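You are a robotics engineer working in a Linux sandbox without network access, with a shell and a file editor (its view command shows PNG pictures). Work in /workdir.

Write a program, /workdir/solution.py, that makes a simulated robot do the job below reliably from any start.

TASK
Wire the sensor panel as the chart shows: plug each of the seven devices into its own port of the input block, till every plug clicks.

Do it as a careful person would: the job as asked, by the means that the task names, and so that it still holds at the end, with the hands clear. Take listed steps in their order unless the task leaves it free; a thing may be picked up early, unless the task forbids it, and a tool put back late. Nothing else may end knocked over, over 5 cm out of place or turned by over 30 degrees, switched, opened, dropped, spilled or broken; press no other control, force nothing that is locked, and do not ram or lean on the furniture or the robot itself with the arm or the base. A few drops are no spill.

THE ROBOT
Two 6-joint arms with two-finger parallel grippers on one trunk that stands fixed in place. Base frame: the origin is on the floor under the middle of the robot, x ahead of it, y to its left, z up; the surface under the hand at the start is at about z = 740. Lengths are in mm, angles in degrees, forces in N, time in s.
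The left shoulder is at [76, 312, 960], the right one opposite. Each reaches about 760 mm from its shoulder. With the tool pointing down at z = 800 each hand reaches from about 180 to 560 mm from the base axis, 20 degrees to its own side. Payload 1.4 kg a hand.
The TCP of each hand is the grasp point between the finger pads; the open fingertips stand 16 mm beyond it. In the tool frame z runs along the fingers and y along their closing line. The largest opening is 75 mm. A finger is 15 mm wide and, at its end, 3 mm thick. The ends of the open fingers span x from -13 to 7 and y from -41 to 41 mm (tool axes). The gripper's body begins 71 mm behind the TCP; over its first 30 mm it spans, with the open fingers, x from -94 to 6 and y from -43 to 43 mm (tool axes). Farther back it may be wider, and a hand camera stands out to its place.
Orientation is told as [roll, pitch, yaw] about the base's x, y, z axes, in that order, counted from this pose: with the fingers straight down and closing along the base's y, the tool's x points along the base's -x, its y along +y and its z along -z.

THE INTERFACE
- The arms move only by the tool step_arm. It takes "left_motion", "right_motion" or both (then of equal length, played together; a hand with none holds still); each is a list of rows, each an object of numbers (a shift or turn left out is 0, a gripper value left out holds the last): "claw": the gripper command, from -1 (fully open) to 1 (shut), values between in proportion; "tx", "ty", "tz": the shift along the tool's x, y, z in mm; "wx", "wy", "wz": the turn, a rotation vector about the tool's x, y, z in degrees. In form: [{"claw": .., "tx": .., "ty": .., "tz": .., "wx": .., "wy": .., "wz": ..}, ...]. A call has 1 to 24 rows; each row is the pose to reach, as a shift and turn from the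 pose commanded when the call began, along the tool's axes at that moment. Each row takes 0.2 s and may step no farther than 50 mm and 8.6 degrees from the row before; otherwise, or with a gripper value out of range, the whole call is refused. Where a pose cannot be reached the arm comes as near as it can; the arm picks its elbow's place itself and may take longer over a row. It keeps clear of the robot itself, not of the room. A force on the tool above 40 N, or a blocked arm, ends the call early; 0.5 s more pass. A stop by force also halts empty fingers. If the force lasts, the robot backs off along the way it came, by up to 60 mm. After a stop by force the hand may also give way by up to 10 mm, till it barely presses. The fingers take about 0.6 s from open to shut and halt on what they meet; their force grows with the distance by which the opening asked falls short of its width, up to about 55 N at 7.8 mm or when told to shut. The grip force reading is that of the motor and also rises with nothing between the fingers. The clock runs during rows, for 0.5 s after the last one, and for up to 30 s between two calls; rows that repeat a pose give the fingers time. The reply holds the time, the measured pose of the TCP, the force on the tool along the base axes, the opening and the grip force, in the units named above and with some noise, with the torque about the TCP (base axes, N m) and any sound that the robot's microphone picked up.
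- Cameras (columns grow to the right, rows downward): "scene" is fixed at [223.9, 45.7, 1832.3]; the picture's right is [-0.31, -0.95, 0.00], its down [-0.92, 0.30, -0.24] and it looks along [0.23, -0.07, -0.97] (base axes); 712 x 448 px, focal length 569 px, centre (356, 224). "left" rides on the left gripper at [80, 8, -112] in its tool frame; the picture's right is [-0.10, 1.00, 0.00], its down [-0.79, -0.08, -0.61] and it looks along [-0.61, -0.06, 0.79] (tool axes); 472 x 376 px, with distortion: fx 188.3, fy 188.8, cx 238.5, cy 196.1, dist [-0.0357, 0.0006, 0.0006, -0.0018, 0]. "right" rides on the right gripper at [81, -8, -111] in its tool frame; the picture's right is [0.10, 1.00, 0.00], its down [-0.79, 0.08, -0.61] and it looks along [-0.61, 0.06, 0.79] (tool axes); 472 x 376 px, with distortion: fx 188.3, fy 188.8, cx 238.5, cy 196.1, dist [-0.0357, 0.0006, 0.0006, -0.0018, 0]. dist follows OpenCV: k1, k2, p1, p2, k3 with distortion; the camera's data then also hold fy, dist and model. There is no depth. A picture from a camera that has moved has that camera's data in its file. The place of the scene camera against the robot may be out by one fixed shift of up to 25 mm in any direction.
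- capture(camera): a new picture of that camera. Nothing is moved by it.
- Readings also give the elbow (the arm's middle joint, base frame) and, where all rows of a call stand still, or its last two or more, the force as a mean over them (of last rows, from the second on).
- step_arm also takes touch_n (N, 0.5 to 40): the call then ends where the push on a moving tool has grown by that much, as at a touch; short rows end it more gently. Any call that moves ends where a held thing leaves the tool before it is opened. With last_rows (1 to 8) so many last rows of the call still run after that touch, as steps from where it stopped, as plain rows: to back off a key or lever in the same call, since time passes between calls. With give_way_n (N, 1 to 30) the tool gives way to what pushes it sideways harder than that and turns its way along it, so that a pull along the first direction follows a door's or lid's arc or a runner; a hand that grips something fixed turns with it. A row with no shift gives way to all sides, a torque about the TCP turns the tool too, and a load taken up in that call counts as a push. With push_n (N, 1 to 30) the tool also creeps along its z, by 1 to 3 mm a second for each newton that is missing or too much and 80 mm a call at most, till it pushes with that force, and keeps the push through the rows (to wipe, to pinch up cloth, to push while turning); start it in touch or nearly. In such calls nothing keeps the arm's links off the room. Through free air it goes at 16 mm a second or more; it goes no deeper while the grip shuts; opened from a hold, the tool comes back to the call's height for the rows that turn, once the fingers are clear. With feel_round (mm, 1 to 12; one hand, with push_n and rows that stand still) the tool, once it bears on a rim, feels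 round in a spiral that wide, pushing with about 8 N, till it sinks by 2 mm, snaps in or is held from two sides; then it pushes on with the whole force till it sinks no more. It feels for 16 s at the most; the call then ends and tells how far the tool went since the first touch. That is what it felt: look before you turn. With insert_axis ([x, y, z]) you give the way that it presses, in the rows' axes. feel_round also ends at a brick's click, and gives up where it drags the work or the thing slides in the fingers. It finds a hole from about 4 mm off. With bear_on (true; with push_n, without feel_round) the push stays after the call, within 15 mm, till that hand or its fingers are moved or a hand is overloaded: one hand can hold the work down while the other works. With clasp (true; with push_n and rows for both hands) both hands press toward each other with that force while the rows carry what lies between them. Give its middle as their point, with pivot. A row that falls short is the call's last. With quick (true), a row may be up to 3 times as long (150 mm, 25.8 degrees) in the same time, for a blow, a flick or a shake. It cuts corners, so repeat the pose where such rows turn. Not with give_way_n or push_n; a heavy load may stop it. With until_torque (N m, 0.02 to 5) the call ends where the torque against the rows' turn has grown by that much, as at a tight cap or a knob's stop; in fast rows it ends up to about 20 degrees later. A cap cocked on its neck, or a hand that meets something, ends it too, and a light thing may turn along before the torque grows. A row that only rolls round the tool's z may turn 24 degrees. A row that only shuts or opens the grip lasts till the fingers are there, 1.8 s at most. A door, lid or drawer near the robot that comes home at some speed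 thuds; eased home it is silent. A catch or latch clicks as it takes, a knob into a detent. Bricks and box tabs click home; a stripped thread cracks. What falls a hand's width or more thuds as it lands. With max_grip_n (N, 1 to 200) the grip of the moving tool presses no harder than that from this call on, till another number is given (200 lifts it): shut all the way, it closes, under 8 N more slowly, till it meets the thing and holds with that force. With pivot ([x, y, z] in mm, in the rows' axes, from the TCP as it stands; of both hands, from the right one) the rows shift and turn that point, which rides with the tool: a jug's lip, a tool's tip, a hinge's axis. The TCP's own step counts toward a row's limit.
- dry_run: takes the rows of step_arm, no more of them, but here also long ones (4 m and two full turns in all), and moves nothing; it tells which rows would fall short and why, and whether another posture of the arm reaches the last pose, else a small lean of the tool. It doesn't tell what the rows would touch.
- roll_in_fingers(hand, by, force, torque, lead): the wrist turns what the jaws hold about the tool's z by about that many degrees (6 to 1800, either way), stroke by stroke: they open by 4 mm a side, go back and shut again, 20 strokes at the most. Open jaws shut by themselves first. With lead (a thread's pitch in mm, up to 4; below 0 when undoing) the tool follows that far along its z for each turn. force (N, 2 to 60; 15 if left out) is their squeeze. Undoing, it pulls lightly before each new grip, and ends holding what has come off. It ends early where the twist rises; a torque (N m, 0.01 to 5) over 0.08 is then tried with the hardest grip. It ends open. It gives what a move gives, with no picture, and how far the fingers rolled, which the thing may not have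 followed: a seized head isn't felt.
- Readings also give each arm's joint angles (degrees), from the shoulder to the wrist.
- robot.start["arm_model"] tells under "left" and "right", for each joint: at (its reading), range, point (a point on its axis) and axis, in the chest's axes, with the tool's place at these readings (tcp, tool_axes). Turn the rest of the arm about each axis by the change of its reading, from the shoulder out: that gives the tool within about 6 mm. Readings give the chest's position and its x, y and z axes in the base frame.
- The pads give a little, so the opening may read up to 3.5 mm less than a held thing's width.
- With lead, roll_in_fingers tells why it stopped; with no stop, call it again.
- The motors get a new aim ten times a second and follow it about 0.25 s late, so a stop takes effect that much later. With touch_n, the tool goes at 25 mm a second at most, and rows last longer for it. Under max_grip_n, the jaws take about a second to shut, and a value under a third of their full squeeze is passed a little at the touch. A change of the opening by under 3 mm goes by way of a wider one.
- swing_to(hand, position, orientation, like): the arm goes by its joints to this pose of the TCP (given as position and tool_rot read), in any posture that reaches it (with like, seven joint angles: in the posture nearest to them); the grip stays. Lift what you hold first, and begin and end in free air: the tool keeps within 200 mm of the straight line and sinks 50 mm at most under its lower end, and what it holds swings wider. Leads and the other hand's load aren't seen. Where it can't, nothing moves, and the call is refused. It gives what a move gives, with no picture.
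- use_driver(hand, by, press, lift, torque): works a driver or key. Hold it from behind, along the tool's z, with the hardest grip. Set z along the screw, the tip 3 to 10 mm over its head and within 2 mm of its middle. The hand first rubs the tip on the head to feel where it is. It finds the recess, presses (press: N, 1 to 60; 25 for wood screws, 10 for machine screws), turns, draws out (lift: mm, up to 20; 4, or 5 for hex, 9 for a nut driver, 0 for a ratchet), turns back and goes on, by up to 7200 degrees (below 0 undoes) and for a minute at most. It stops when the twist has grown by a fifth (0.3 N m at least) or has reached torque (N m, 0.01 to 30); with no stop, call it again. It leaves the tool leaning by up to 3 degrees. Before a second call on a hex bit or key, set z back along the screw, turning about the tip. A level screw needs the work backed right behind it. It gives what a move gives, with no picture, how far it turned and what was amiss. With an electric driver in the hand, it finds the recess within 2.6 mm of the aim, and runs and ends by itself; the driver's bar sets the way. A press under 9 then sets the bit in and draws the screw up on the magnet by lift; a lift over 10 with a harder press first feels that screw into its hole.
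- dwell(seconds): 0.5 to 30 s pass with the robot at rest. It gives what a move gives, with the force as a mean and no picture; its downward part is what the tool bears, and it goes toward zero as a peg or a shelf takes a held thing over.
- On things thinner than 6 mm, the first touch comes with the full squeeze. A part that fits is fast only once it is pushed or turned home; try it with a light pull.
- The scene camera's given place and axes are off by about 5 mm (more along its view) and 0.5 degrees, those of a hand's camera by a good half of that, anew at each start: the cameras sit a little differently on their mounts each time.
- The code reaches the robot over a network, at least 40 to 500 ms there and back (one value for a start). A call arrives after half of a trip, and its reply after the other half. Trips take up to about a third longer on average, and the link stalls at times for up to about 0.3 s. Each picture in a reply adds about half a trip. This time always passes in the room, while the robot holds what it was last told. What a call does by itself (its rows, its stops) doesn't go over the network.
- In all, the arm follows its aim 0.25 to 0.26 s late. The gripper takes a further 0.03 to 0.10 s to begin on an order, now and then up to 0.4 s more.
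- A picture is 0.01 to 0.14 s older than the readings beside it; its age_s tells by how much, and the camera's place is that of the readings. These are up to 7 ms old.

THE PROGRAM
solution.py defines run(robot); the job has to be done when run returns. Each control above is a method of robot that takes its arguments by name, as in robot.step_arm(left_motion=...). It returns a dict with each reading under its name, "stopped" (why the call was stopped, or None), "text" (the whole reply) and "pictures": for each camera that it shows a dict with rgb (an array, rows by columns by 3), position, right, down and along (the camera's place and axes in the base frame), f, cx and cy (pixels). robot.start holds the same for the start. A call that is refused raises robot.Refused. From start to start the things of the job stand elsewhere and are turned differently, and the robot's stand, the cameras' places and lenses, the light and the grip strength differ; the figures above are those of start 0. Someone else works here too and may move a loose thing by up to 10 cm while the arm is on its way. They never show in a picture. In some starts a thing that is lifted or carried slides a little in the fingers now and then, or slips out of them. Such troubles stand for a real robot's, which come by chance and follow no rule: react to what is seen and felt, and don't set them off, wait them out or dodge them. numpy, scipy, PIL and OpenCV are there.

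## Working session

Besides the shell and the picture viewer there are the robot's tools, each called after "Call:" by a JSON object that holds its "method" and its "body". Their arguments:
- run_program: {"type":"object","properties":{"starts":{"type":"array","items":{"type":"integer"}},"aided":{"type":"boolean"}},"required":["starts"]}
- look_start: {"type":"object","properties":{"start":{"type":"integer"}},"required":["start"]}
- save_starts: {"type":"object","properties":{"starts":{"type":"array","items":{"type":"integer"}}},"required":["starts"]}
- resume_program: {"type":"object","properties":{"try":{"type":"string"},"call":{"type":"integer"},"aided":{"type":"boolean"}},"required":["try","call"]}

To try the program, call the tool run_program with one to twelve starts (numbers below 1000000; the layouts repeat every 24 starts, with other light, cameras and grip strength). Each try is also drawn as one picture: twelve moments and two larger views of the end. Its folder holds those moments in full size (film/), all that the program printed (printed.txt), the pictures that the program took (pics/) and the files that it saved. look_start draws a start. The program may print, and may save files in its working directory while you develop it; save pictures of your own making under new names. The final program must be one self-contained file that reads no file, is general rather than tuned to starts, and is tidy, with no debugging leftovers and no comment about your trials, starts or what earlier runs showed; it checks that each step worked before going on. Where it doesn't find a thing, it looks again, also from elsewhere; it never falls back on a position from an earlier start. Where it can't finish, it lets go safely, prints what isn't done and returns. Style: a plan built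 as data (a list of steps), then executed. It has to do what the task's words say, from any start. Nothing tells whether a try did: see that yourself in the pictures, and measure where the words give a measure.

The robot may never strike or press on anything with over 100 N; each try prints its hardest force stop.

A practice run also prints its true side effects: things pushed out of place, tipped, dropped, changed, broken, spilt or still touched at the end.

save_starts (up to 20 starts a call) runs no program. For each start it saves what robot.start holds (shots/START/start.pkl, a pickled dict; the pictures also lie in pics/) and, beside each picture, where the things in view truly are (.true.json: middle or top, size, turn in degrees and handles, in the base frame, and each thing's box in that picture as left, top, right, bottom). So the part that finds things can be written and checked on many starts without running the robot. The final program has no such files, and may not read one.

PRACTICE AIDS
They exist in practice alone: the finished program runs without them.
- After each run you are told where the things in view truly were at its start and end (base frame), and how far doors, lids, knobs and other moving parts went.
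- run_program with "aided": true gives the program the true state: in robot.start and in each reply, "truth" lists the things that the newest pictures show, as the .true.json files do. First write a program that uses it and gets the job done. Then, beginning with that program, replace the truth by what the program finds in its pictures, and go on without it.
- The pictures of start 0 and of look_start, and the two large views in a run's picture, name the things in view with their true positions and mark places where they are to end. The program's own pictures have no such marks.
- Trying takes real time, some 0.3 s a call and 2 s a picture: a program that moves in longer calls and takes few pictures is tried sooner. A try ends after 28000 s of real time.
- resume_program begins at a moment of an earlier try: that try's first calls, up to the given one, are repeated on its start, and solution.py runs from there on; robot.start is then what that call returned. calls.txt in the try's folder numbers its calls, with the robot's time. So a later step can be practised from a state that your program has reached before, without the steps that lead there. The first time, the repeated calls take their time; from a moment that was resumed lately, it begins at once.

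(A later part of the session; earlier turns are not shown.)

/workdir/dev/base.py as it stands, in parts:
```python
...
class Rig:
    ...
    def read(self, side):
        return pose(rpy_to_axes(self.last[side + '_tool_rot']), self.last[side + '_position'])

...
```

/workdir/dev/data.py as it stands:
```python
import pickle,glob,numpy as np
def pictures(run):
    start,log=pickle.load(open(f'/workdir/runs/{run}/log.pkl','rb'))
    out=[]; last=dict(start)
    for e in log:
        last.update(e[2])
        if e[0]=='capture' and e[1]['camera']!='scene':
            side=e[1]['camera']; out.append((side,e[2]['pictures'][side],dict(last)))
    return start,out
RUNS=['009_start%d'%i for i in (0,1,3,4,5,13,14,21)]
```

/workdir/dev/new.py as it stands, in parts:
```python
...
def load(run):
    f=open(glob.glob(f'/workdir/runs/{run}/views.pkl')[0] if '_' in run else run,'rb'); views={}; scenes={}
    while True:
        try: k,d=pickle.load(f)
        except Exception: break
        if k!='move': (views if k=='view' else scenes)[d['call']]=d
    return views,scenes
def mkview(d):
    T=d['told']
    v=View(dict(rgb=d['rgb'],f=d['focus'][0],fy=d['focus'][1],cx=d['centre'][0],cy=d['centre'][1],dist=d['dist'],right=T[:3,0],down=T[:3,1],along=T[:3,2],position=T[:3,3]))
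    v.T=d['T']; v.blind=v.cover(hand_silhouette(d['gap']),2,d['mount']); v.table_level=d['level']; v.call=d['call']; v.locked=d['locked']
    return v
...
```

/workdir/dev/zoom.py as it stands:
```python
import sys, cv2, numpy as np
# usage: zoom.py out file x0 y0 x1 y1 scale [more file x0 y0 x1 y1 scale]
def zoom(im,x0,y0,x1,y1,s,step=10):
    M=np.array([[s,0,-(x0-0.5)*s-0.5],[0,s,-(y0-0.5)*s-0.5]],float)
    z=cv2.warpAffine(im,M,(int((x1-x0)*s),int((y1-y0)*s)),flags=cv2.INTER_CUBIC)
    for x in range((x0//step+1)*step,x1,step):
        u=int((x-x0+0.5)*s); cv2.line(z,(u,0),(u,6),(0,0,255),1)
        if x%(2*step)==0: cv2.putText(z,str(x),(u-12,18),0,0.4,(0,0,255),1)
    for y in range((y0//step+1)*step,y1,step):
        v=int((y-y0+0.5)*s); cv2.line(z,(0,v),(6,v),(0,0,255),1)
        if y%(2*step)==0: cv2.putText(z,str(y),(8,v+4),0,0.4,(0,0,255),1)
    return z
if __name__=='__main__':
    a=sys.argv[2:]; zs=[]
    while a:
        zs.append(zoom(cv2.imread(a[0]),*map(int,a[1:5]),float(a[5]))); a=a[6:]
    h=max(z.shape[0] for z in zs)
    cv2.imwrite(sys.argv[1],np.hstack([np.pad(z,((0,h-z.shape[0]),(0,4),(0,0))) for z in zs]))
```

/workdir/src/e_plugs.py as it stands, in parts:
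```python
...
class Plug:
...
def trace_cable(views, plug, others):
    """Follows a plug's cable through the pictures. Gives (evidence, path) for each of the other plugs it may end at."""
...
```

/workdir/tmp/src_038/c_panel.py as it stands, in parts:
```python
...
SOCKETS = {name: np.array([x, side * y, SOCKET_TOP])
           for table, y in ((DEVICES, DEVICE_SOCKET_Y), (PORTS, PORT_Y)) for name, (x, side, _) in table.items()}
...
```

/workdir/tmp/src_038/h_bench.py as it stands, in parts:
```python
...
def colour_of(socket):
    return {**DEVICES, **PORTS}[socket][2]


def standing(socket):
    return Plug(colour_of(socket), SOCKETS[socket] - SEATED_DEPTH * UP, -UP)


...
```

```bash
cd /workdir && for s in 86 84 88 91; do echo "=== $s"; grep -E "STEP \[|SETBACK|risen|hold gap|beside nose|CAUGHT|held back|at grip|chosen" runs/040_start$s/trace.txt | cut -c1-150; done
```

```text
=== 86
#35 t63 c6 === STEP ['NETWORK']
#35 t63 c6 chosen [59.  8.  0. 32.]
#42 t78 c6 at grip, tool off [ 3.9  2.1 -0.2] tips -0.4
#42 t78 c6 held back 36.3 deep 0.3 side 4.0 lean 59 score 0.65
#45 t82 c6 hold gap 14.1 slide 0.2 score 0.33 tip [31.4  0.  29.5]
#52 t90 c7 at grip, tool off [ 0.1  2.4 -0.7] tips -0.5
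#52 t90 c7 held back 36.9 deep 0.3 side 1.5 lean 59 score 0.67
#54 t92 c7 risen [-1.3  0.2  3.8] tips 3.5
#57 t96 c7 hold gap 14.1 slide 1.1 score 0.32 tip [30.7  0.  33.9]
#61 t109 c7 hold gap 14.1 slide -2.5 score 0.29 tip [28.6  0.  32.6]
#83 t153 c10 === STEP ['NET']
#83 t153 c10 chosen [72.  0.  0. 32.]
#89 t163 c10 at grip, tool off [-1.2 -1.5  2.6] tips 2.6
#89 t163 c10 held back 34.0 deep 1.8 side 1.5 lean 72 score 0.66
#92 t166 c10 hold gap 14.4 slide 0.3 score 0.36 tip [33.2  0.  19.9]
#92 t166 c10 beside nose 134
#94 t168 c10 beside nose 23
#103 t180 c10 at grip, tool off [-0.9 -1.6  1.1] tips 1.0
#103 t180 c10 held back 34.3 deep 2.0 side 1.3 lean 72 score 0.61
#106 t184 c10 risen [-0.3  0.2  4.9] tips 6.0
#109 t187 c10 hold gap 14.2 slide 0.9 score 0.4 tip [32.2  0.  24.8]
#109 t187 c10 beside nose 147
#111 t189 c10 beside nose 111
#116 t202 c11 hold gap 14.2 slide -0.1 score 0.26 tip [32.1  0.  24.7]
#143 t254 c14 === STEP ['SUPPLY']
#143 t254 c16 chosen [ 85. -15. 180.  32.  34.]
#151 t268 c16 at grip, tool off [-5.   0.7 -4.7] tips -2.9
#151 t268 c16 held back 30.4 deep -0.6 side -0.7 lean -96 score 0.39
#154 t272 c16 hold gap 14.1 slide 2.4 score 0.4 tip [-32.6  -0.    7.2]
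#154 t272 c16 SETBACK SUPPLY the grip is not fit for a socket
#168 t303 c19 === STEP ['SUPPLY']
#168 t303 c19 chosen [59.  0. 10. 32.]
#175 t320 c20 at grip, tool off [-0.6 -0.8 -1.3] tips -1.3
#175 t320 c20 held back 34.2 deep 2.4 side -0.8 lean 59 score 0.29
#178 t323 c20 hold gap 14.3 slide 2.3 score 0.56 tip [32.4  0.  27.9]
#184 t332 c20 at grip, tool off [-3.1 -2.   1.2] tips 0.9
#184 t332 c20 held back 36.2 deep 1.8 side 4.6 lean 59 score 0.32
#188 t337 c20 risen [1.1 0.1 6.7] tips 7.7
#191 t340 c20 hold gap 0.2 slide 13.2 score 0.48 tip [39.3  0.  40.2]
#191 t340 c20 SETBACK SUPPLY the plug is not in the fingers
#204 t371 c23 === STEP ['SUPPLY']
#204 t371 c24 chosen [59.  0.  0. 32.]
#211 t383 c24 at grip, tool off [ 1.  -1.6  0.5] tips 0.5
#211 t383 c24 held back 35.9 deep 2.0 side 0.6 lean 59 score 0.57
#214 t386 c24 hold gap 14.3 slide 0.6 score 0.6 tip [32.3  0.  28. ]
#220 t394 c24 at grip, tool off [-1.4 -1.4  0.6] tips 0.6
#220 t394 c24 held back 32.6 deep 2.0 side 1.7 lean 59 score 0.52
#224 t398 c24 risen [ 0.3 -0.3  4.7] tips 5.3
#227 t401 c24 hold gap 14.4 slide 3.0 score 0.61 tip [29.4  0.  32.1]
#231 t414 c25 hold gap 14.3 slide 0.0 score 0.53 tip [29.4  0.  32.1]
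#253 t457 c28 === STEP ['24 V']
#253 t457 c28 chosen [120.   0. -20.  32.  34.]
#259 t467 c29 at grip, tool off [ 0.7 -0.  -1.5] tips -0.1
#259 t467 c29 held back 35.6 deep 2.5 side 0.4 lean 117 score 0.36
#262 t470 c29 hold gap 14.3 slide 0.1 score 0.22 tip [30.6 -0.  -7.6]
#262 t470 c29 SETBACK 24 V the grip is not fit for a socket
#278 t502 c33 === STEP ['24 V']
#278 t502 c33 chosen [72.  0.  0. 32.]
#284 t514 c34 at grip, tool off [0.7 2.1 2.2] tips 2.2
#284 t514 c34 held back 35.3 deep 1.9 side -0.9 lean 72 score 0.51
#287 t517 c34 hold gap 14.5 slide 1.1 score 0.58 tip [35.3  0.  20.2]
#294 t525 c34 at grip, tool off [2.  1.6 1.6] tips 1.5
#294 t525 c34 held back 35.4 deep 2.0 side 0.3 lean 72 score 0.54
#297 t529 c34 risen [-0.2 -1.4  4. ] tips 5.4
#300 t532 c34 hold gap 14.1 slide 3.2 score 0.6 tip [35.3  0.  24.4]
#303 t542 c35 hold gap 14.1 slide 0.1 score 0.59 tip [35.4  0.  24.5]
#328 t593 c37 === STEP ['BIN B']
#328 t593 c38 chosen [63.  0.  0. 32.]
#334 t605 c38 at grip, tool off [0.  0.3 1.3] tips 1.3
#334 t605 c38 held back 34.2 deep 1.8 side 0.5 lean 62 score 0.72
#337 t608 c38 hold gap 14.2 slide 1.9 score 0.38 tip [32.9  0.  26.1]
#344 t616 c38 at grip, tool off [-1.1  2.2  1.1] tips 1.1
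#344 t616 c38 held back 35.4 deep 1.9 side -1.3 lean 63 score 0.73
#348 t621 c38 risen [ 0.8 -0.7  4.3] tips 5.3
#351 t624 c38 hold gap 14.3 slide 3.1 score 0.46 tip [32.9  0.  30.4]
#355 t638 c39 hold gap 14.3 slide -1.3 score 0.42 tip [31.7  0.  29.9]
#376 t680 c41 === STEP ['1']
#376 t680 c42 chosen [72.  0.  0. 32.]
#382 t689 c42 at grip, tool off [0.3 1.1 0.1] tips 0.0
#382 t689 c42 held back 33.5 deep 2.3 side -1.4 lean 72 score 0.73
#385 t693 c42 hold gap 14.2 slide 0.4 score 0.49 tip [32.9 -0.  19.2]
#391 t700 c42 at grip, tool off [-1.1 -1.6 -0.2] tips -0.2
#391 t700 c42 held back 33.8 deep 2.3 side 0.9 lean 72 score 0.73
#394 t704 c42 risen [-1.1  0.9  3.9] tips 3.7
#397 t706 c42 hold gap 14.5 slide 0.2 score 0.5 tip [30.5  0.  22.8]
#400 t718 c44 hold gap 14.5 slide -0.5 score 0.37 tip [30.   0.  22.7]
=== 84
#33 t62 c3 === STEP ['NETWORK']
#33 t62 c4 chosen [59.  0.  0. 32.]
#40 t79 c4 at grip, tool off [0.5 0.  1. ] tips 1.0
#40 t79 c4 held back 34.0 deep 1.9 side 0.5 lean 59 score 0.66
#43 t83 c4 hold gap 14.2 slide 1.1 score 0.4 tip [30.9  0.  27.7]
#49 t92 c5 at grip, tool off [ 0.73 -0.21  0.89] tips 0.8
#49 t92 c5 held back 33.6 deep 1.9 side 1.2 lean 59 score 0.68
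#53 t98 c5 risen [0.6 0.  4.8] tips 5.5
#56 t101 c5 hold gap 14.3 slide -1.4 score 0.4 tip [26.2  0.  30.1]
#60 t115 c5 hold gap 14.3 slide -1.1 score 0.26 tip [25.3  0.  29.5]
#84 t171 c8 === STEP ['NET']
#84 t171 c8 chosen [72.  0.  0. 32.]
#90 t182 c8 at grip, tool off [ 2.6 -0.4  5.3] tips 5.2
#90 t182 c8 held back 36.6 deep -0.5 side -1.4 lean 73 score 0.63
#93 t186 c8 hold gap 15.3 slide 1.7 score 0.43 tip [36.4  0.  23. ]
#97 t192 c8 SETBACK NET the plug is not where it was
#111 t222 c10 === STEP ['NET']
#111 t222 c11 chosen [72.  0.  0. 32.]
#117 t233 c11 at grip, tool off [-0.3  0.4  1.2] tips 1.1
#117 t233 c11 held back 33.8 deep 2.0 side -0.4 lean 72 score 0.66
#120 t237 c11 hold gap 14.4 slide -0.2 score 0.39 tip [32.6  0.  19.5]
#127 t247 c11 at grip, tool off [2.  0.5 2.4] tips 2.4
#127 t247 c11 held back 35.7 deep 1.8 side -1.5 lean 73 score 0.63
#130 t251 c11 risen [ 0.  -0.3  4.1] tips 6.5
#133 t254 c11 hold gap 14.0 slide 2.1 score 0.43 tip [35.6  0.  24.5]
#136 t266 c12 hold gap 14.0 slide -0.7 score 0.34 tip [34.9  0.  24.3]
#162 t322 c15 === STEP ['SUPPLY']
#162 t322 c16 chosen [120.   0.   0.  32.  34.]
#170 t338 c17 at grip, tool off [-0.68 -0.71 -0.89] tips -0.9
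#170 t338 c17 held back 34.6 deep 0.3 side 0.9 lean 120 score 0.43
#173 t342 c17 hold gap 13.9 slide -0.4 score 0.38 tip [29.4  0.  -6.3]
#173 t342 c17 SETBACK SUPPLY the grip is not fit for a socket
#187 t374 c20 === STEP ['SUPPLY']
#187 t374 c20 chosen [63.  0.  0. 32.]
#193 t386 c20 at grip, tool off [-0.5  1.2  0.4] tips 0.4
#193 t386 c20 held back 33.4 deep 2.1 side -1.5 lean 63 score 0.62
#196 t390 c20 hold gap 14.1 slide 0.3 score 0.51 tip [30.9 -0.  24.6]
#202 t399 c21 at grip, tool off [-1.  -1.2  0.3] tips 0.3
#202 t399 c21 held back 32.8 deep 2.1 side 1.4 lean 63 score 0.57
#205 t403 c21 risen [0.  0.3 4.7] tips 5.0
#208 t407 c21 hold gap 14.5 slide 1.6 score 0.5 tip [29.5  0.  29. ]
#212 t421 c21 hold gap 14.5 slide 2.2 score 0.34 tip [31.4  0.  30. ]
#212 t421 c21 SETBACK SUPPLY the plug has moved in the fingers
#227 t459 c25 === STEP ['SUPPLY']
#227 t459 c25 chosen [62.  0.  0. 32.]
#233 t472 c25 at grip, tool off [-1.2  0.9 -0.1] tips 3.3
#233 t472 c25 held back 31.1 deep 4.8 side 1.0 lean 61 score 0.58
#236 t476 c25 hold gap 14.4 slide 1.8 score 0.5 tip [31.1 -0.  22.5]
#236 t476 c25 beside nose 129
#246 t490 c25 at grip, tool off [ 1.5  0.4 -3.4] tips 0.2
#246 t490 c25 held back 31.7 deep 6.1 side -0.8 lean 61 score 0.53
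#250 t496 c25 risen [-1.   1.9  4.8] tips 5.1
#253 t499 c25 hold gap 14.1 slide 5.6 score 0.59 tip [32.1 -0.  27.4]
#253 t499 c25 beside nose 123
#259 t515 c26 hold gap 14.1 slide 0.7 score 0.41 tip [32.7 -0.  27.7]
#283 t565 c30 === STEP ['24 V']
#283 t565 c30 chosen [62.  0.  0. 32.]
#289 t577 c31 at grip, tool off [ 2.7 -0.4 -2.8] tips 0.4
#289 t577 c31 held back 34.8 deep 5.9 side 2.5 lean 62 score 0.69
#292 t581 c31 hold gap 14.4 slide 0.4 score 0.55 tip [33.8  0.  22.2]
#299 t591 c31 at grip, tool off [ 0.7  1.2 -3.6] tips 0.2
#299 t591 c31 held back 34.7 deep 6.5 side 0.4 lean 62 score 0.69
#303 t597 c31 risen [-0.2 -1.1  3.7] tips 3.9
#306 t600 c31 hold gap 15.6 slide 1.3 score 0.61 tip [32.7  0.  25.4]
#309 t612 c32 hold gap 14.3 slide -0.0 score 0.53 tip [32.7  0.  25.4]
#309 t612 c32 SETBACK 24 V the plug has moved in the fingers
#326 t654 c36 === STEP ['24 V']
#326 t654 c36 chosen [56.  0.  0. 32.]
#332 t668 c37 at grip, tool off [ 1.   0.  -5.2] tips 0.4
#332 t668 c37 held back 32.2 deep 7.9 side 0.8 lean 56 score 0.62
#335 t672 c37 hold gap 0.0 slide -3.7 score 0.25 tip [28.   0.  20.5]
#335 t672 c37 SETBACK 24 V the plug is not in the fingers
#349 t703 c40 === STEP ['24 V']
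#349 t703 c41 chosen [62.  0.  0. 32.]
#356 t718 c41 at grip, tool off [ 1.9  3.2 -0.2] tips 3.5
#356 t718 c41 held back 34.5 deep 5.4 side 2.5 lean 62 score 0.4
#359 t722 c41 hold gap 13.9 slide 1.8 score 0.6 tip [34.5 -0.  23.4]
#365 t731 c41 at grip, tool off [ 1.6  0.2 -2.6] tips 1.8
#365 t731 c41 held back 31.7 deep 6.3 side 0.1 lean 62 score 0.44
#369 t737 c41 risen [-1.5 -2.2  3.4] tips 5.3
#372 t740 c41 hold gap 14.6 slide 1.2 score 0.53 tip [30.  0. 24.]
#372 t740 c41 beside nose at last 13
#376 t755 c43 hold gap 14.6 slide -0.7 score 0.5 tip [29.4  0.  23.7]
#400 t808 c45 === STEP ['BIN B']
#400 t808 c46 chosen [63.  0.  0. 32.]
#406 t821 c46 at grip, tool off [1.5 0.3 1.6] tips 1.6
#406 t821 c46 held back 34.8 deep 1.8 side 1.0 lean 63 score 0.75
#409 t825 c46 hold gap 14.2 slide 1.0 score 0.44 tip [32.7 -0.  25.8]
#417 t837 c46 at grip, tool off [0.8 0.3 2. ] tips 1.9
#417 t837 c46 held back 34.6 deep 1.7 side 0.7 lean 63 score 0.75
#421 t842 c46 risen [-0.6  0.4  4.1] tips 6.1
=== 88
#33 t52 c3 === STEP ['NETWORK']
#33 t52 c4 chosen [59.  8. 10. 32.]
#41 t66 c5 at grip, tool off [ 2.   1.6 -1.8] tips -1.7
#41 t66 c5 held back 35.6 deep 0.4 side 2.1 lean 58 score 0.67
#44 t69 c5 hold gap 14.0 slide 1.8 score 0.51 tip [32.1  0.  30.2]
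#52 t79 c5 at grip, tool off [ 2.5  2.5 -0.9] tips -0.9
#52 t79 c5 held back 34.6 deep 0.4 side 3.1 lean 59 score 0.65
#56 t83 c5 risen [3.3 1.7 7.6] tips 6.5
#59 t86 c5 hold gap 0.0 slide -5.9 score 0.22 tip [21.8 -0.  31.9]
#59 t86 c5 SETBACK NETWORK the plug is not in the fingers
#72 t114 c7 === STEP ['NETWORK']
#72 t114 c8 chosen [59.  0.  0. 24.]
#78 t125 c8 at grip, tool off [ 0.77 -0.3  -0.75] tips -0.8
#78 t125 c8 held back 40.0 deep 2.2 side 0.6 lean 59 score 0.61
#81 t127 c8 hold gap 14.1 slide 5.0 score 0.55 tip [39.6  0.  32.4]
#81 t127 c8 SETBACK NETWORK the grip is not fit for a socket
#96 t159 c11 === STEP ['NETWORK']
#96 t159 c11 chosen [59.  0.  0. 24.]
#102 t170 c11 at grip, tool off [ 1.2 -1.6  7.5] tips 7.7
#102 t170 c11 SETBACK NETWORK a finger stands on something
#115 t196 c13 === STEP ['NETWORK']
#115 t196 c14 chosen [72.  0.  0. 32.]
#121 t205 c14 at grip, tool off [-1.4 -0.6  0.2] tips 0.1
#121 t205 c14 held back 32.8 deep 2.2 side 0.6 lean 72 score 0.71
#124 t208 c14 hold gap 14.5 slide 0.3 score 0.49 tip [32.1  0.  19.3]
#124 t208 c14 beside nose 268
#126 t209 c14 beside nose 91
#135 t219 c14 at grip, tool off [-0.32  0.3   0.27] tips 0.2
#135 t219 c14 held back 34.2 deep 2.2 side -0.2 lean 72 score 0.71
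#139 t222 c14 risen [6.  0.6 7.3] tips 7.6
#142 t225 c14 hold gap 15.1 slide 0.7 score 0.63 tip [37.6  0.  27.9]
#142 t225 c14 beside nose 258
#144 t227 c14 beside nose 62
#150 t241 c15 hold gap 13.7 slide -0.5 score 0.4 tip [37.1  0.  27.8]
#178 t290 c18 === STEP ['NET']
#178 t290 c18 chosen [85.  0.  0. 32. 34.]
#180 t296 c18 SETBACK NET the plug is not where it was
#194 t320 c20 === STEP ['NET']
#194 t320 c20 chosen [75.  0.  0. 32.]
#196 t326 c20 SETBACK NET the plug is out of reach
#209 t350 c22 === STEP ['NET']
#209 t350 c23 chosen [ 85. -15.  20.  32.  34.]
#217 t361 c23 at grip, tool off [-2.3  0.8  0.4] tips -0.5
#217 t361 c23 held back 31.7 deep -1.0 side -1.2 lean 82 score 0.69
#220 t364 c23 hold gap 14.1 slide 2.2 score 0.47 tip [33.4 -0.  16.4]
#220 t364 c23 SETBACK NET the grip is not fit for a socket
#236 t391 c25 === STEP ['NET']
#236 t391 c25 chosen [65.  0.  0. 32.]
#242 t400 c26 at grip, tool off [-0.7 -1.  -2.7] tips 0.4
#242 t400 c26 held back 33.6 deep 5.5 side 1.1 lean 65 score 0.72
#245 t403 c26 hold gap 14.2 slide 0.2 score 0.48 tip [33.1  0.  20.2]
#245 t403 c26 beside nose 170
#255 t413 c26 at grip, tool off [-1.6  2.3 -3.6] tips 0.6
#255 t413 c26 held back 30.6 deep 6.1 side -1.7 lean 65 score 0.7
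#257 t414 c26 risen [2.  0.8 3.8] tips 4.2
#260 t417 c26 hold gap 14.4 slide 0.7 score 0.44 tip [30.9  0.  22.5]
#260 t417 c26 beside nose 128
#265 t429 c27 hold gap 14.4 slide -1.8 score 0.25 tip [29.2  0.  21.8]
#291 t476 c30 === STEP ['SUPPLY']
#291 t476 c30 chosen [59.  0.  0. 32.]
#299 t491 c31 at grip, tool off [ 4.2 -3.1  2.5] tips 2.0
#299 t491 c31 held back 36.1 deep 1.4 side -2.5 lean 59 score 0.44
#302 t493 c31 hold gap 14.3 slide 2.0 score 0.56 tip [33.4  0.  29.3]
#310 t502 c31 at grip, tool off [ 0.9 -2.9  3.1] tips 3.0
#310 t502 c31 held back 36.8 deep 1.5 side 0.0 lean 59 score 0.41
#314 t506 c31 risen [-2.2  0.2  1.9] tips 4.9
#317 t508 c31 hold gap 14.1 slide 2.6 score 0.62 tip [33.4  0.  31.4]
#321 t521 c32 hold gap 14.1 slide -0.5 score 0.49 tip [33.   0.  31.2]
#343 t560 c35 === STEP ['24 V']
#343 t560 c35 chosen [72.  0.  0. 32.]
#349 t570 c36 at grip, tool off [2.  2.4 1.9] tips 1.8
#349 t570 c36 held back 36.3 deep 1.9 side -0.3 lean 73 score 0.72
#352 t573 c36 hold gap 14.4 slide 1.1 score 0.61 tip [36.3  0.  20.4]
#352 t573 c36 beside nose 144
#354 t574 c36 beside nose 118
#362 t582 c36 at grip, tool off [-0.9  1.2  1.4] tips 1.4
#362 t582 c36 held back 34.1 deep 2.0 side -0.5 lean 72 score 0.69
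#366 t586 c36 risen [ 0.8 -0.3  3.1] tips 4.4
#369 t589 c36 hold gap 14.4 slide -0.1 score 0.58 tip [32.3  0.  22.8]
#369 t589 c36 beside nose 136
#371 t590 c36 beside nose 39
#376 t602 c37 hold gap 14.4 slide -0.0 score 0.54 tip [32.3  0.  22.7]
#403 t648 c39 === STEP ['BIN B']
#403 t648 c40 chosen [59.  0.  0. 32.]
#410 t661 c41 at grip, tool off [2.9 2.3 1.8] tips 1.9
#410 t661 c41 held back 35.1 deep 1.8 side 3.2 lean 59 score 0.75
#413 t664 c41 hold gap 14.4 slide 0.5 score 0.56 tip [31.3  0.  28.1]
#419 t670 c41 at grip, tool off [-0.5  1.7  1.8] tips 1.7
#419 t670 c41 held back 35.2 deep 1.6 side -0.3 lean 59 score 0.75
=== 91
#33 t53 c3 === STEP ['NETWORK']
#33 t53 c4 chosen [59.  8. 10. 32.]
#41 t69 c5 at grip, tool off [ 2.4 -1.3 -0.8] tips -0.8
#41 t69 c5 held back 32.4 deep 0.3 side 2.4 lean 58 score 0.67
#44 t72 c5 hold gap 14.4 slide 0.3 score 0.39 tip [28.   0.  27.9]
#50 t80 c5 at grip, tool off [ 1.2 -1.9 -0.4] tips -0.4
#50 t80 c5 held back 31.9 deep 0.0 side 0.6 lean 59 score 0.67
#52 t82 c5 risen [1.9 0.2 4.8] tips 4.3
#55 t85 c5 hold gap 13.8 slide 1.3 score 0.38 tip [25.6 -0.  31.8]
#59 t100 c6 hold gap 13.7 slide -0.6 score 0.19 tip [25.1 -0.  31.5]
#102 t178 c9 === STEP ['NET']
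#102 t178 c9 chosen [53. -8.  0. 24.]
#108 t187 c9 at grip, tool off [-0.5  1.3 -3.4] tips 3.6
#108 t187 c9 held back 30.1 deep 7.3 side -0.2 lean 52 score 0.63
#111 t190 c9 hold gap 14.0 slide 0.1 score 0.29 tip [28.3  0.  23.8]
#111 t190 c9 beside nose 146
#113 t191 c9 beside nose at last 1
#120 t199 c9 at grip, tool off [0.8 2.2 1.3] tips 9.7
#120 t199 c9 held back 33.0 deep 1.0 side -2.2 lean 53 score 0.6
#124 t203 c9 risen [-0.6 -0.1  3.3] tips 13.0
#127 t205 c9 hold gap 14.2 slide 0.8 score 0.31 tip [26.4  0.  34. ]
#127 t205 c9 beside nose at last 10
#130 t214 c10 hold gap 14.2 slide -0.1 score 0.3 tip [26.3  0.  33.9]
#151 t254 c13 === STEP ['SUPPLY']
#151 t254 c14 chosen [59. -8.  0. 32.]
#159 t271 c14 at grip, tool off [-0.5 -0.5  1.4] tips 1.4
#159 t271 c14 held back 34.5 deep -0.6 side 0.6 lean 59 score 0.45
#162 t274 c14 hold gap 14.0 slide -0.0 score 0.56 tip [29.2  0.  29.4]
#169 t282 c14 at grip, tool off [-0.5  1.4  1.5] tips 1.5
#169 t282 c14 held back 33.6 deep -0.5 side -0.3 lean 59 score 0.48
#172 t284 c14 risen [-0.3 -0.1  3.7] tips 5.2
#175 t287 c14 hold gap 14.3 slide -0.2 score 0.6 tip [26.3  0.  31.9]
#179 t299 c15 hold gap 14.3 slide 0.3 score 0.52 tip [26.6  0.  32.1]
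#201 t341 c18 === STEP ['24 V']
#201 t341 c19 chosen [68.  0. 10. 32.]
#207 t351 c19 at grip, tool off [-0.3  0.5  4.5] tips 7.1
#207 t351 c19 held back 33.8 deep 0.4 side -0.4 lean 68 score 0.76
#210 t353 c19 hold gap 14.2 slide -0.3 score 0.55 tip [31.3  0.  23. ]
#217 t362 c19 at grip, tool off [0.2 0.7 8. ] tips 11.2
#217 t362 c19 SETBACK 24 V a finger stands on something
#231 t387 c23 === STEP ['24 V']
#231 t387 c23 chosen [100.   0.   0.  32.  34.]
#237 t397 c23 at grip, tool off [ 1.2  1.5 -0.8] tips -0.9
#237 t397 c23 held back 35.2 deep 2.0 side 0.3 lean 100 score 0.59
#240 t400 c23 hold gap 14.2 slide -1.2 score 0.47 tip [33.1  0.   3.1]
#240 t400 c23 SETBACK 24 V the grip is not fit for a socket
#256 t428 c27 === STEP ['24 V']
#256 t428 c27 chosen [72.  0.  0. 32.]
#262 t439 c27 at grip, tool off [-1.   1.7  0.4] tips 0.3
#262 t439 c27 held back 34.4 deep 2.2 side -1.5 lean 72 score 0.73
#265 t441 c27 hold gap 14.2 slide 0.2 score 0.58 tip [33.6 -0.  19.7]
#271 t448 c27 at grip, tool off [ 0.7 -1.1  0.4] tips 0.4
#271 t448 c28 held back 33.4 deep 2.2 side 1.8 lean 72 score 0.75
#274 t451 c28 risen [0.7 0.6 5.1] tips 5.5
#277 t453 c28 hold gap 14.2 slide 1.3 score 0.62 tip [32.9  0.  24.7]
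#280 t463 c29 hold gap 14.2 slide -0.7 score 0.55 tip [32.3  0.  24.5]
#308 t515 c31 === STEP ['BIN B']
#308 t515 c31 chosen [59.  0.  0. 32.]
#315 t530 c32 at grip, tool off [1.6 0.2 0.5] tips 0.4
#315 t530 c32 held back 33.4 deep 2.0 side 1.7 lean 59 score 0.75
#318 t532 c32 hold gap 14.3 slide 0.3 score 0.47 tip [29.8  0.  26.9]
#324 t539 c32 at grip, tool off [ 0.9 -1.3 -0.1] tips -0.1
#324 t539 c32 held back 32.2 deep 2.1 side 0.5 lean 59 score 0.74
#328 t543 c32 risen [-0.7  0.2  3.8] tips 3.7
#331 t545 c32 hold gap 14.2 slide -0.8 score 0.46 tip [26.2  0.  28.9]
#335 t559 c33 hold gap 14.1 slide -1.2 score 0.36 tip [25.2  0.  28.3]
#358 t600 c35 === STEP ['1']
#358 t600 c35 chosen [72.  0.  0. 32.]
#364 t609 c36 at grip, tool off [ 1.7 -0.9 -0.3] tips -0.4
#364 t609 c36 held back 35.1 deep 2.3 side -1.6 lean 72 score 0.73
#367 t612 c36 hold gap 14.2 slide 1.0 score 0.41 tip [35.1  0.  19.9]
#375 t620 c36 at grip, tool off [ 1.5 -0.9 -0.2] tips -0.2
#375 t620 c36 held back 34.9 deep 2.3 side -1.4 lean 72 score 0.75
#379 t624 c36 risen [ 0.4 -0.5  3.6] tips 3.4
#382 t627 c36 hold gap 13.9 slide 0.8 score 0.49 tip [34.1 -0.  23.3]
#385 t637 c37 hold gap 13.8 slide -0.7 score 0.43 tip [33.5 -0.  23.1]
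#413 t689 c39 === STEP ['VACUUM']
#413 t689 c40 chosen [59.  0.  0. 32.]
#419 t700 c40 at grip, tool off [1.8 0.9 0.7] tips 0.6
#419 t700 c40 held back 33.1 deep 1.9 side -1.5 lean 59 score 0.73
```

```bash
cd /workdir && nproc && ls dev tmp/*.py | tr '\n' ' ' && ls runs | sed 's/_start.*//' | uniq -c | tail -15 && cat tmp/nose.py | head -50 && cat dev/caps.py
```

```text
2
tmp/arm.py tmp/ba.py tmp/blobs.py tmp/c1.py tmp/c2.py tmp/dowrap.py tmp/e.py tmp/e1.py tmp/e2.py tmp/e30.py tmp/e31.py tmp/e32.py tmp/e32b.py tmp/e33.py tmp/e33b.py tmp/e34.py tmp/e35.py tmp/ed.py tmp/f1.py tmp/f2.py tmp/final_033.py tmp/final_038.py tmp/fitm.py tmp/force.py tmp/fr.py tmp/gapm.py tmp/h1.py tmp/h2.py tmp/h3.py tmp/j1.py tmp/j_actions_029.py tmp/k1.py tmp/k2.py tmp/k3.py tmp/k4.py tmp/k5.py tmp/k6.py tmp/k7.py tmp/k8.py tmp/kp.py tmp/m1.py tmp/m2.py tmp/m3.py tmp/m4.py tmp/m5.py tmp/m6.py tmp/m7.py tmp/meas.py tmp/miss.py tmp/mont.py tmp/nose.py tmp/p1.py tmp/p2.py tmp/p3.py tmp/q1.py tmp/q2.py tmp/q3.py tmp/q4.py tmp/q5.py tmp/q6.py tmp/r1.py tmp/r66.py tmp/reach.py tmp/s1.py tmp/s2.py tmp/seat.py tmp/seat2.py tmp/sol_before_wrap.py tmp/t.py tmp/t1.py tmp/t10.py tmp/t2.py tmp/t3.py tmp/t4.py tmp/t5.py tmp/t6.py tmp/t7.py tmp/t8.py tmp/t9.py tmp/tr.py tmp/unused.py tmp/v1.py tmp/w1.py tmp/w2.py tmp/w3.py tmp/w4.py tmp/w5.py tmp/w6.py tmp/z.py  dev: arm.py base.py cage.py cam0.py caps.py crop.py data.py devtools.py endr.py exp1.py exp2.py exp3.py exp4.py exp5.py exp6.py exp7.py exp8.py f.sh held.py kin.py lay.py lib.py new.py ov.py pair.py pairpics.py plan.py prof.py sheet.py show.py sum.py t3.py top.py tr.sh tru.py tru2.py vis.py x1.py x2.py x3.py x4.py x5.py x6.py x7.py x8.py x9.py xr.sh y0.py y1.py zoom.py       3 026
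      6 027
      8 028
     12 029
      4 030
     12 031
     12 032
     12 033
      4 034
     12 035
     12 036
      1 037
     12 038
      4 039
      4 040
import sys,glob,json,os,itertools,pickle
sys.path[:0]=['/workdir','/workdir/dev']
from solution import *
from caps import caps
def load(p):
    d=json.load(open(p[:-3]+'json')); d['rgb']=cv2.imread(p)[...,::-1]; return View(d)
st=pickle.load(open(sorted(glob.glob('/workdir/shots/*/start.pkl'))[0],'rb'))
class R: start=st
mount={s:Arm(R,s).mount for s in ('left','right')}
ims=[];n=0
for d in sorted(glob.glob('/workdir/runs/038_*')):
    m,_,_=caps(os.path.basename(d))
    P={c:np.array(json.load(open(p[:-3]+'json'))['position']) for c,p in m.items()}
    for c in m:
        if c-3 in m and c-1 not in m and c-2 not in m and np.linalg.norm(P[c]-P[c-3]-[0,0,30])<9:
            v=load(m[c]); side='left' if 'left' in m[c] else 'right'; v.table_level=v.table_level or 120
            T=v.T@inv(mount[side]); ax=rot([0,1,0],65)@UP
            h=max([moved(slide_plug(v,moved(Plug(col,PAD+34*ax,ax),T),np.array([T[:3,:3]@ax,T[:3,1]]),[5.0,2]),inv(T)) for col in BORE],key=lambda p:p.score)
            z=v.cover([np.vstack([h.at([-10,7])+[0,s,0] for s in (-18,18)])],0,mount[side]); s=z&(tint(v,'yellow')[...,0]>0.1); n+=1
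            if s.sum()>3:
                im=cv2.imread(m[c]); e=z&~cv2.erode(z.astype(np.uint8),np.ones((3,3))).astype(bool); im[e]=(0,0,255)
                im=cv2.resize(im[70:230,170:310],None,fx=2,fy=2); cv2.putText(im,f'{d[-3:]} {c} n={s.sum()}',(3,16),0,0.55,(0,255,255),2); ims.append(im)
print(n,len(ims))
while len(ims)%6: ims.append(ims[0]*0)
cv2.imwrite('/workdir/tmp/a.png',np.vstack([np.hstack(ims[i:i+6]) for i in range(0,len(ims),6)]))
import sys,glob,cv2,numpy as np,os
def caps(run):
    calls=[int(l.split()[0]) for l in open(f'/workdir/runs/{run}/calls.txt') if 'capture' in l]
    pics=sorted([p for p in glob.glob(f'/workdir/runs/{run}/pics/*.png') if not os.path.basename(p).startswith('000')],key=lambda p:int(os.path.basename(p).split('_')[0]))
    return dict(zip(calls,pics)),len(calls),len(pics)
if __name__=='__main__':
    m,a,b=caps(sys.argv[1]); print(a,b)
    scale,cols=float(sys.argv[2]),int(sys.argv[3]); ims=[]
    want=[]
    for s in sys.argv[4:]:
        if '-' in s: lo,hi=map(int,s.split('-')); want+=[c for c in m if lo<=c<=hi]
        else: want.append(int(s))
    for c in want:
        im=cv2.resize(cv2.imread(m[c]),None,fx=scale,fy=scale,interpolation=cv2.INTER_CUBIC if scale>1 else cv2.INTER_AREA)
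        cv2.putText(im,str(c),(5,18),0,0.6,(0,255,255),2); ims.append(im)
    while len(ims)%cols: ims.append(ims[0]*0)
    cv2.imwrite('/workdir/tmp/a.png',np.vstack([np.hstack(ims[i:i+cols]) for i in range(0,len(ims),cols)]))
```

```bash
cd /workdir && cat tmp/miss.py; echo ------; cat dev/new.py | head -70; echo -----; sed -n 385,430p runs/038_start86/calls.txt | cut -c1-140; cat runs/038_start86/printed.txt; cat tmp/r66.py
```

```text
import sys,glob,json,os,itertools,pickle
sys.path[:0]=['/workdir','/workdir/dev']
from solution import *
from caps import caps
def load(p):
    d=json.load(open(p[:-3]+'json')); d['rgb']=cv2.imread(p)[...,::-1]; return View(d)
st=pickle.load(open(sorted(glob.glob('/workdir/shots/*/start.pkl'))[0],'rb'))
class R: start=st
mount={s:Arm(R,s).mount for s in ('left','right')}
out={}
for d in sorted(glob.glob('/workdir/runs/038_*')):
    m,_,_=caps(os.path.basename(d))
    blocks=[(k,[c for c,_ in g]) for k,g in itertools.groupby(m.items(),key=lambda cp:'right' if 'right' in cp[1] else 'left')]
    if len(blocks)!=10: continue
    for tag,i in (('empty',2),('empty',3),('full',8),('full',9)):
        side,b=blocks[i]
        v0=load(m[blocks[i%2][1][0]]); T,share,_=search_panel(v0); panel=v0.told@inv(T)
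        base=inv(pose(rot(UP,math.degrees(math.atan2(panel[1,0],panel[0,0]))),[*panel[:2,3],TABLE_Z]))
        views=[]
        for c in b[:4+(tag=='full')]:
            v=load(m[c]); v.blind=v.cover(hand_silhouette(0),5,mount[side]); v.table_level=v.table_level or 120
            v.T,share,_=lock_on_panel(v,base@v.told,list(SOCKETS)*(tag=='full')); v.share=share; views.append(v)
        out[d[-3:],tag,side]=views
        row=[]
        for s in SOCKETS:
            if (SOCKETS[s][1]>0)==(side=='left'):
                p=standing(s); e=plug_evidence(views,p.colour,p.tip[None],p.axis[None])[0,0]; y=plug_evidence(views,'yellow',p.tip[None],p.axis[None])[0,0]
                row.append(f'{s} {presence(views,p):.2f}')
        for v in views: v.tints={}
        print(d[-3:],tag,side,[round(v.share,1) for v in views],' | '.join(row),flush=True)
------
import glob,os,sys,pickle,time
sys.path.insert(0,'/workdir/dev')
for _f in sorted(glob.glob('/workdir/src/*.py')):
    exec(compile(open(_f).read(),_f,'exec'))
from data import *
from zoom import zoom
np.set_printoptions(precision=2,suppress=True,linewidth=200)
def tile(ims,cols):
    h=max(i.shape[0] for i in ims); w=max(i.shape[1] for i in ims)
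    rows=(len(ims)+cols-1)//cols
    M=np.zeros((rows*h,cols*w,3),np.uint8)
    for k,i in enumerate(ims): M[(k//cols)*h:(k//cols)*h+i.shape[0],(k%cols)*w:(k%cols)*w+i.shape[1]]=i
    return M
def bgr(view,s=1):
    return cv2.resize(np.ascontiguousarray(view.rgb[:,:,::-1]).clip(0,255).astype(np.uint8),None,fx=s,fy=s,interpolation=cv2.INTER_CUBIC)
def overlay(view,M,T,s=2,without=()):
    im=bgr(view,s)
    idx,uv,n,off,found=M.match(view,T,2,without)
    for p,o,f in zip(uv,off,found):
        cv2.circle(im,tuple(((p+0.5)*s-0.5).round().astype(int)),1,(0,255,0) if f and abs(o)<0.8 else (0,0,255),-1)
    return im
def reading_of(rep,side):
    return pose(Rotation.from_euler('xyz',rep[side+'_tool_rot'],degrees=True).as_matrix()@DOWN_POSE,rep[side+'_position'])
def load(run):
    f=open(glob.glob(f'/workdir/runs/{run}/views.pkl')[0] if '_' in run else run,'rb'); views={}; scenes={}
    while True:
        try: k,d=pickle.load(f)
        except Exception: break
        if k!='move': (views if k=='view' else scenes)[d['call']]=d
    return views,scenes
def mkview(d):
    T=d['told']
    v=View(dict(rgb=d['rgb'],f=d['focus'][0],fy=d['focus'][1],cx=d['centre'][0],cy=d['centre'][1],dist=d['dist'],right=T[:3,0],down=T[:3,1],along=T[:3,2],position=T[:3,3]))
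    v.T=d['T']; v.blind=v.cover(hand_silhouette(d['gap']),2,d['mount']); v.table_level=d['level']; v.call=d['call']; v.locked=d['locked']
    return v
def mkarm(sc):
    a=Arm.__new__(Arm); vars(a).update(sc['arm']); a.chain=Chain.__new__(Chain); vars(a.chain).update(sc['chain']); return a
def draw_plug(im,v,p,s,col=(0,0,255)):
    toward=v.T[:3,3]-p.at(30); side=unit(np.cross(p.axis,toward))
    b=np.array([0,10.9,11,21.9,22,40,54]); r=plug_radius(b)
    P=np.vstack([p.at(b)+r[:,None]*side,(p.at(b)-r[:,None]*side)[::-1]])
    cv2.polylines(im,[np.round(((v.project(P)+.5)*s-.5)*8).astype(np.int32)],True,col,1,cv2.LINE_AA,3)
def draw_path(im,v,P,s,col=(255,0,255)):
    for u in v.project(P): cv2.circle(im,tuple(np.round((u+.5)*s-.5).astype(int).tolist()),1,col,-1)
def note(*a): pass
def keep(*a): pass
-----
385 796.5 s step_arm
386 796.8 s capture
387 798.3 s step_arm
388 801.1 s step_arm
389 802.9 s step_arm
390 804.3 s step_arm
391 805.7 s step_arm
392 808.7 s step_arm
393 810.3 s step_arm
394 810.5 s capture
395 814.1 s step_arm
396 814.4 s capture
397 820.5 s step_arm
398 822.8 s step_arm
399 823.1 s capture
400 825.6 s step_arm
401 825.9 s capture
402 830.1 s step_arm
403 830.4 s capture
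404 835.6 s step_arm
405 835.9 s capture
406 837.5 s step_arm
407 837.7 s capture
408 839.9 s step_arm
409 840.2 s capture
410 841.7 s step_arm
411 843.1 s step_arm
412 843.4 s capture
413 850.3 s step_arm
414 854.9 s step_arm
415 855.2 s capture
416 856.8 s step_arm
417 857.0 s capture
418 858.4 s step_arm
419 859.6 s step_arm
420 861.2 s step_arm
421 866.8 s step_arm
422 868.0 s step_arm
423 868.2 s capture
424 869.8 s step_arm
425 875.1 s step_arm
426 875.4 s capture
427 877.4 s step_arm
428 877.7 s capture
429 879.3 s step_arm
430 882.1 s step_arm
NETWORK to port NET: the plug has moved in the fingers.
NETWORK to port NET: the grip is not fit for a socket.
NETWORK to port NET: the plug has moved in the fingers.
NETWORK to port NET: the grip is not fit for a socket.
SUPPLY to port 24 V: the grip is not fit for a socket.
BIN B to port 1: the plug does not go in.
BIN B to port 1: the plug has not clicked, and has not come back with the hand.
BIN B to port 1: the grip is not fit for a socket.
BIN C to port 5: no plug can be taken.
BIN C to port 5: a finger stands on something.
BIN C to port 5: no plug can be taken.
BIN C to port 5: no plug can be taken.
BIN C to port 5: no plug can be taken.
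BIN C to port 5: the plug is not where it was.
BIN C to port 5: the plug is not where it was.
BIN C to port 5: the plug is not where it was.
BIN C to port 5: the plug is not where it was.
BIN C to port 5: the plug is not in the fingers.
BIN C to port 5: the plug is not where it was.
BIN C to port 5: the plug is not where it was.
BIN C to port 5: the plug is not where it was.
BIN C to port 5: the plug is out of reach.
BIN C to port 5: the plug is not where it was.
BIN C to port 5: no plug can be taken.
Not done: BIN C to port 5
exec(open('/workdir/dev/new.py').read())
views,scenes=load('035_start66')
sc=scenes[535]; arm=mkarm(sc)
bench=Bench(); bench.plugged=sc['plugged']; bench.arches=sc['arches']; bench.seen_bare=sc['bare']; bench.note_table([]); bench.arrange()
arm.q=np.array([11.,-42,132,50,90,1]); arm.trail=np.zeros(6); arm.gap=14.4; arm.drift=np.zeros(6)
axis=rot([0,1,0],58)@UP
held=Plug('yellow',np.array([27.4,0,29.1]),axis)
print('low',arm.chain.low,'high',arm.chain.high)
print('start',arm.tool()[:3,3],'room',arm.room(arm.q))
ap=approaches(arm,bench,held,'BIN C'); print(ap[:6])
goal=upright(held,ap[0][0],SOCKETS['BIN C']+ABOVE_SOCKET*UP,ap[0][1])
qg=arm.joints_for(goal,arm.rest); print('goal q',qg,arm.room(qg))
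q=arm.q
for T in glide(arm.tool(),goal,40,15):
    for allowed in (30,5,1):
        q,miss=arm.chain.solve(arm.chain.forward(q)[0]@inv(arm.tool(q))@T,q,2.5)
    print(T[:3,3],q,round(miss,2),round(arm.room(q),1))
print('joint line')
for s in np.linspace(0,1,11):
    q=arm.q+s*(qg-arm.q); print(arm.tool(q)[:3,3],round(arm.room(q),1))
def note(*a): print(*a)
t=time.time(); p=route(arm,bench,goal,None,held,None); print(time.time()-t)
for q in p: print(arm.tool(q)[:3,3],q,round(arm.room(q),1))
T=lay_down_pose(arm,bench,held,open_spots(arm,arm.tool()[:3,3]))
```

```bash
cd /workdir && cat > tmp/mis.py <<'E'
exec(open('/workdir/dev/new.py').read())
out=[]
for d in sorted(glob.glob('/workdir/runs/03[56]_*')+glob.glob('/workdir/runs/040_*')):
    run=os.path.basename(d)
    views,scenes=load(run)
    for c,sc in scenes.items():
        sign=1 if sc['side']=='left' else -1
        socks=[s for s in sc['plugged'] if colour_of(s)=='yellow' and SOCKETS[s][1]*sign>0]
        if not socks: continue
        vs=[mkview(views[k]) for k in sc['views']]
        plugs=[Plug(*p) for p in sc['plugs'] if p[0]=='yellow']
        ends=plugs+[standing(s) for s in socks]; names=list(range(len(plugs)))+socks; links={}
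        for n,p in zip(names,ends):
            e,_=trace_cable(vs,p,ends)
            links.update({(n,names[k]):round(float(v[0]),2) for k,v in e.items()})
        out.append(dict(run=run,call=c,n=len(vs),socks=socks,arches=list(sc['arches']),plugs=[round(p.score,2) for p in plugs],links=links))
    pickle.dump(out,open('/workdir/tmp/mis.pkl','wb'))
print('done',len(out))
E
timeout 570 python3 tmp/mis.py; cat > tmp/mis2.py <<'E'
import pickle,numpy as np
out=pickle.load(open('/workdir/tmp/mis.pkl','rb'))
own=[];foreign=[];pos=[]
for o in out:
    L=o['links']; names=list(range(len(o['plugs'])))+o['socks']
    mu=lambda a,b:(max(L.get((a,b),0),0)+max(L.get((b,a),0),0))/2
    mx=lambda a,b:max(L.get((a,b),0),L.get((b,a),0),0)
    for pair in o['arches']:
        if pair[0] in o['socks']:
            f=max([(mu(s,n),s,str(n)) for s in pair for n in names if n not in pair]+[(0,'','')])
            own.append((o['n'],mx(*pair),mu(*pair))); foreign.append(f[0])
            if f[0]>0.25: print(o['run'],o['call'],o['n'],pair,'own',mx(*pair),'foreign',f,{k:v for k,v in L.items() if v>0})
    for s in o['socks']:
        if not any(s in p for p in o['arches']):
            pos.append(max([mu(s,n) for n in range(len(o['plugs']))]+[0]))
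own=np.array(own); P=[0,2,5,10,25,50,75,90,95,98,100]
print(len(own),len(pos))
for n in sorted(set(own[:,0])): print('own max',n,(own[:,0]==n).sum(),np.percentile(own[own[:,0]==n,1],P).round(2))
print('foreign',np.percentile(foreign,P).round(2)); print('pos',np.percentile(pos,P).round(2))
E
python3 tmp/mis2.py | cut -c1-330
```

```text
Traceback (most recent call last):
  File "/workdir/tmp/mis.py", line 5, in <module>
    views,scenes=load(run)
                 ~~~~^^^^^
  File "<string>", line 25, in load
IndexError: list index out of range
Traceback (most recent call last):
  File "/workdir/tmp/mis2.py", line 2, in <module>
    out=pickle.load(open('/workdir/tmp/mis.pkl','rb'))
                    ~~~~^^^^^^^^^^^^^^^^^^^^^^^^^^^^^
FileNotFoundError: [Errno 2] No such file or directory: '/workdir/tmp/mis.pkl'
```

```bash
cd /workdir && ls -la runs/*/views.pkl | awk '{print $5, $9}' | tail -50; df -h /workdir | tail -1
```

```text
3745385 runs/015_start16/views.pkl
28064348 runs/016_start16/views.pkl
28064588 runs/016_start3/views.pkl
28064396 runs/016_start5/views.pkl
7612807 runs/017_start15/views.pkl
7612807 runs/017_start16/views.pkl
15119399 runs/020_start6/views.pkl
40817857 runs/020_start7/views.pkl
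27969364 runs/020_start8/views.pkl
20088940 runs/023_start1/views.pkl
20088317 runs/023_start4/views.pkl
19019355 runs/023_start5/views.pkl
711 runs/025_start4/views.pkl
40878001 runs/026_start7/views.pkl
40885962 runs/026_start8/views.pkl
40872832 runs/026_start9/views.pkl
33781913 runs/027_start1/views.pkl
39671363 runs/027_start10/views.pkl
32582575 runs/027_start11/views.pkl
37666855 runs/027_start5/views.pkl
36071558 runs/027_start7/views.pkl
38167512 runs/027_start8/views.pkl
32077782 runs/028_start11/views.pkl
35400736 runs/028_start12/views.pkl
34201529 runs/028_start18/views.pkl
38118423 runs/028_start20/views.pkl
36472941 runs/028_start22/views.pkl
34749200 runs/028_start5/views.pkl
29255500 runs/028_start7/views.pkl
35396585 runs/028_start8/views.pkl
17663231 runs/034_start45/views.pkl
17663183 runs/034_start50/views.pkl
17126430 runs/034_start52/views.pkl
7627077 runs/034_start58/views.pkl
6018120 runs/037_start76/views.pkl
534741 runs/039_start84/views.pkl
534741 runs/039_start86/views.pkl
534741 runs/039_start88/views.pkl
534741 runs/039_start91/views.pkl
76978568 runs/040_start84/views.pkl
76835164 runs/040_start86/views.pkl
78277129 runs/040_start88/views.pkl
74711629 runs/040_start91/views.pkl
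/dev/vda        252G  4.2G   78G   6% /
```

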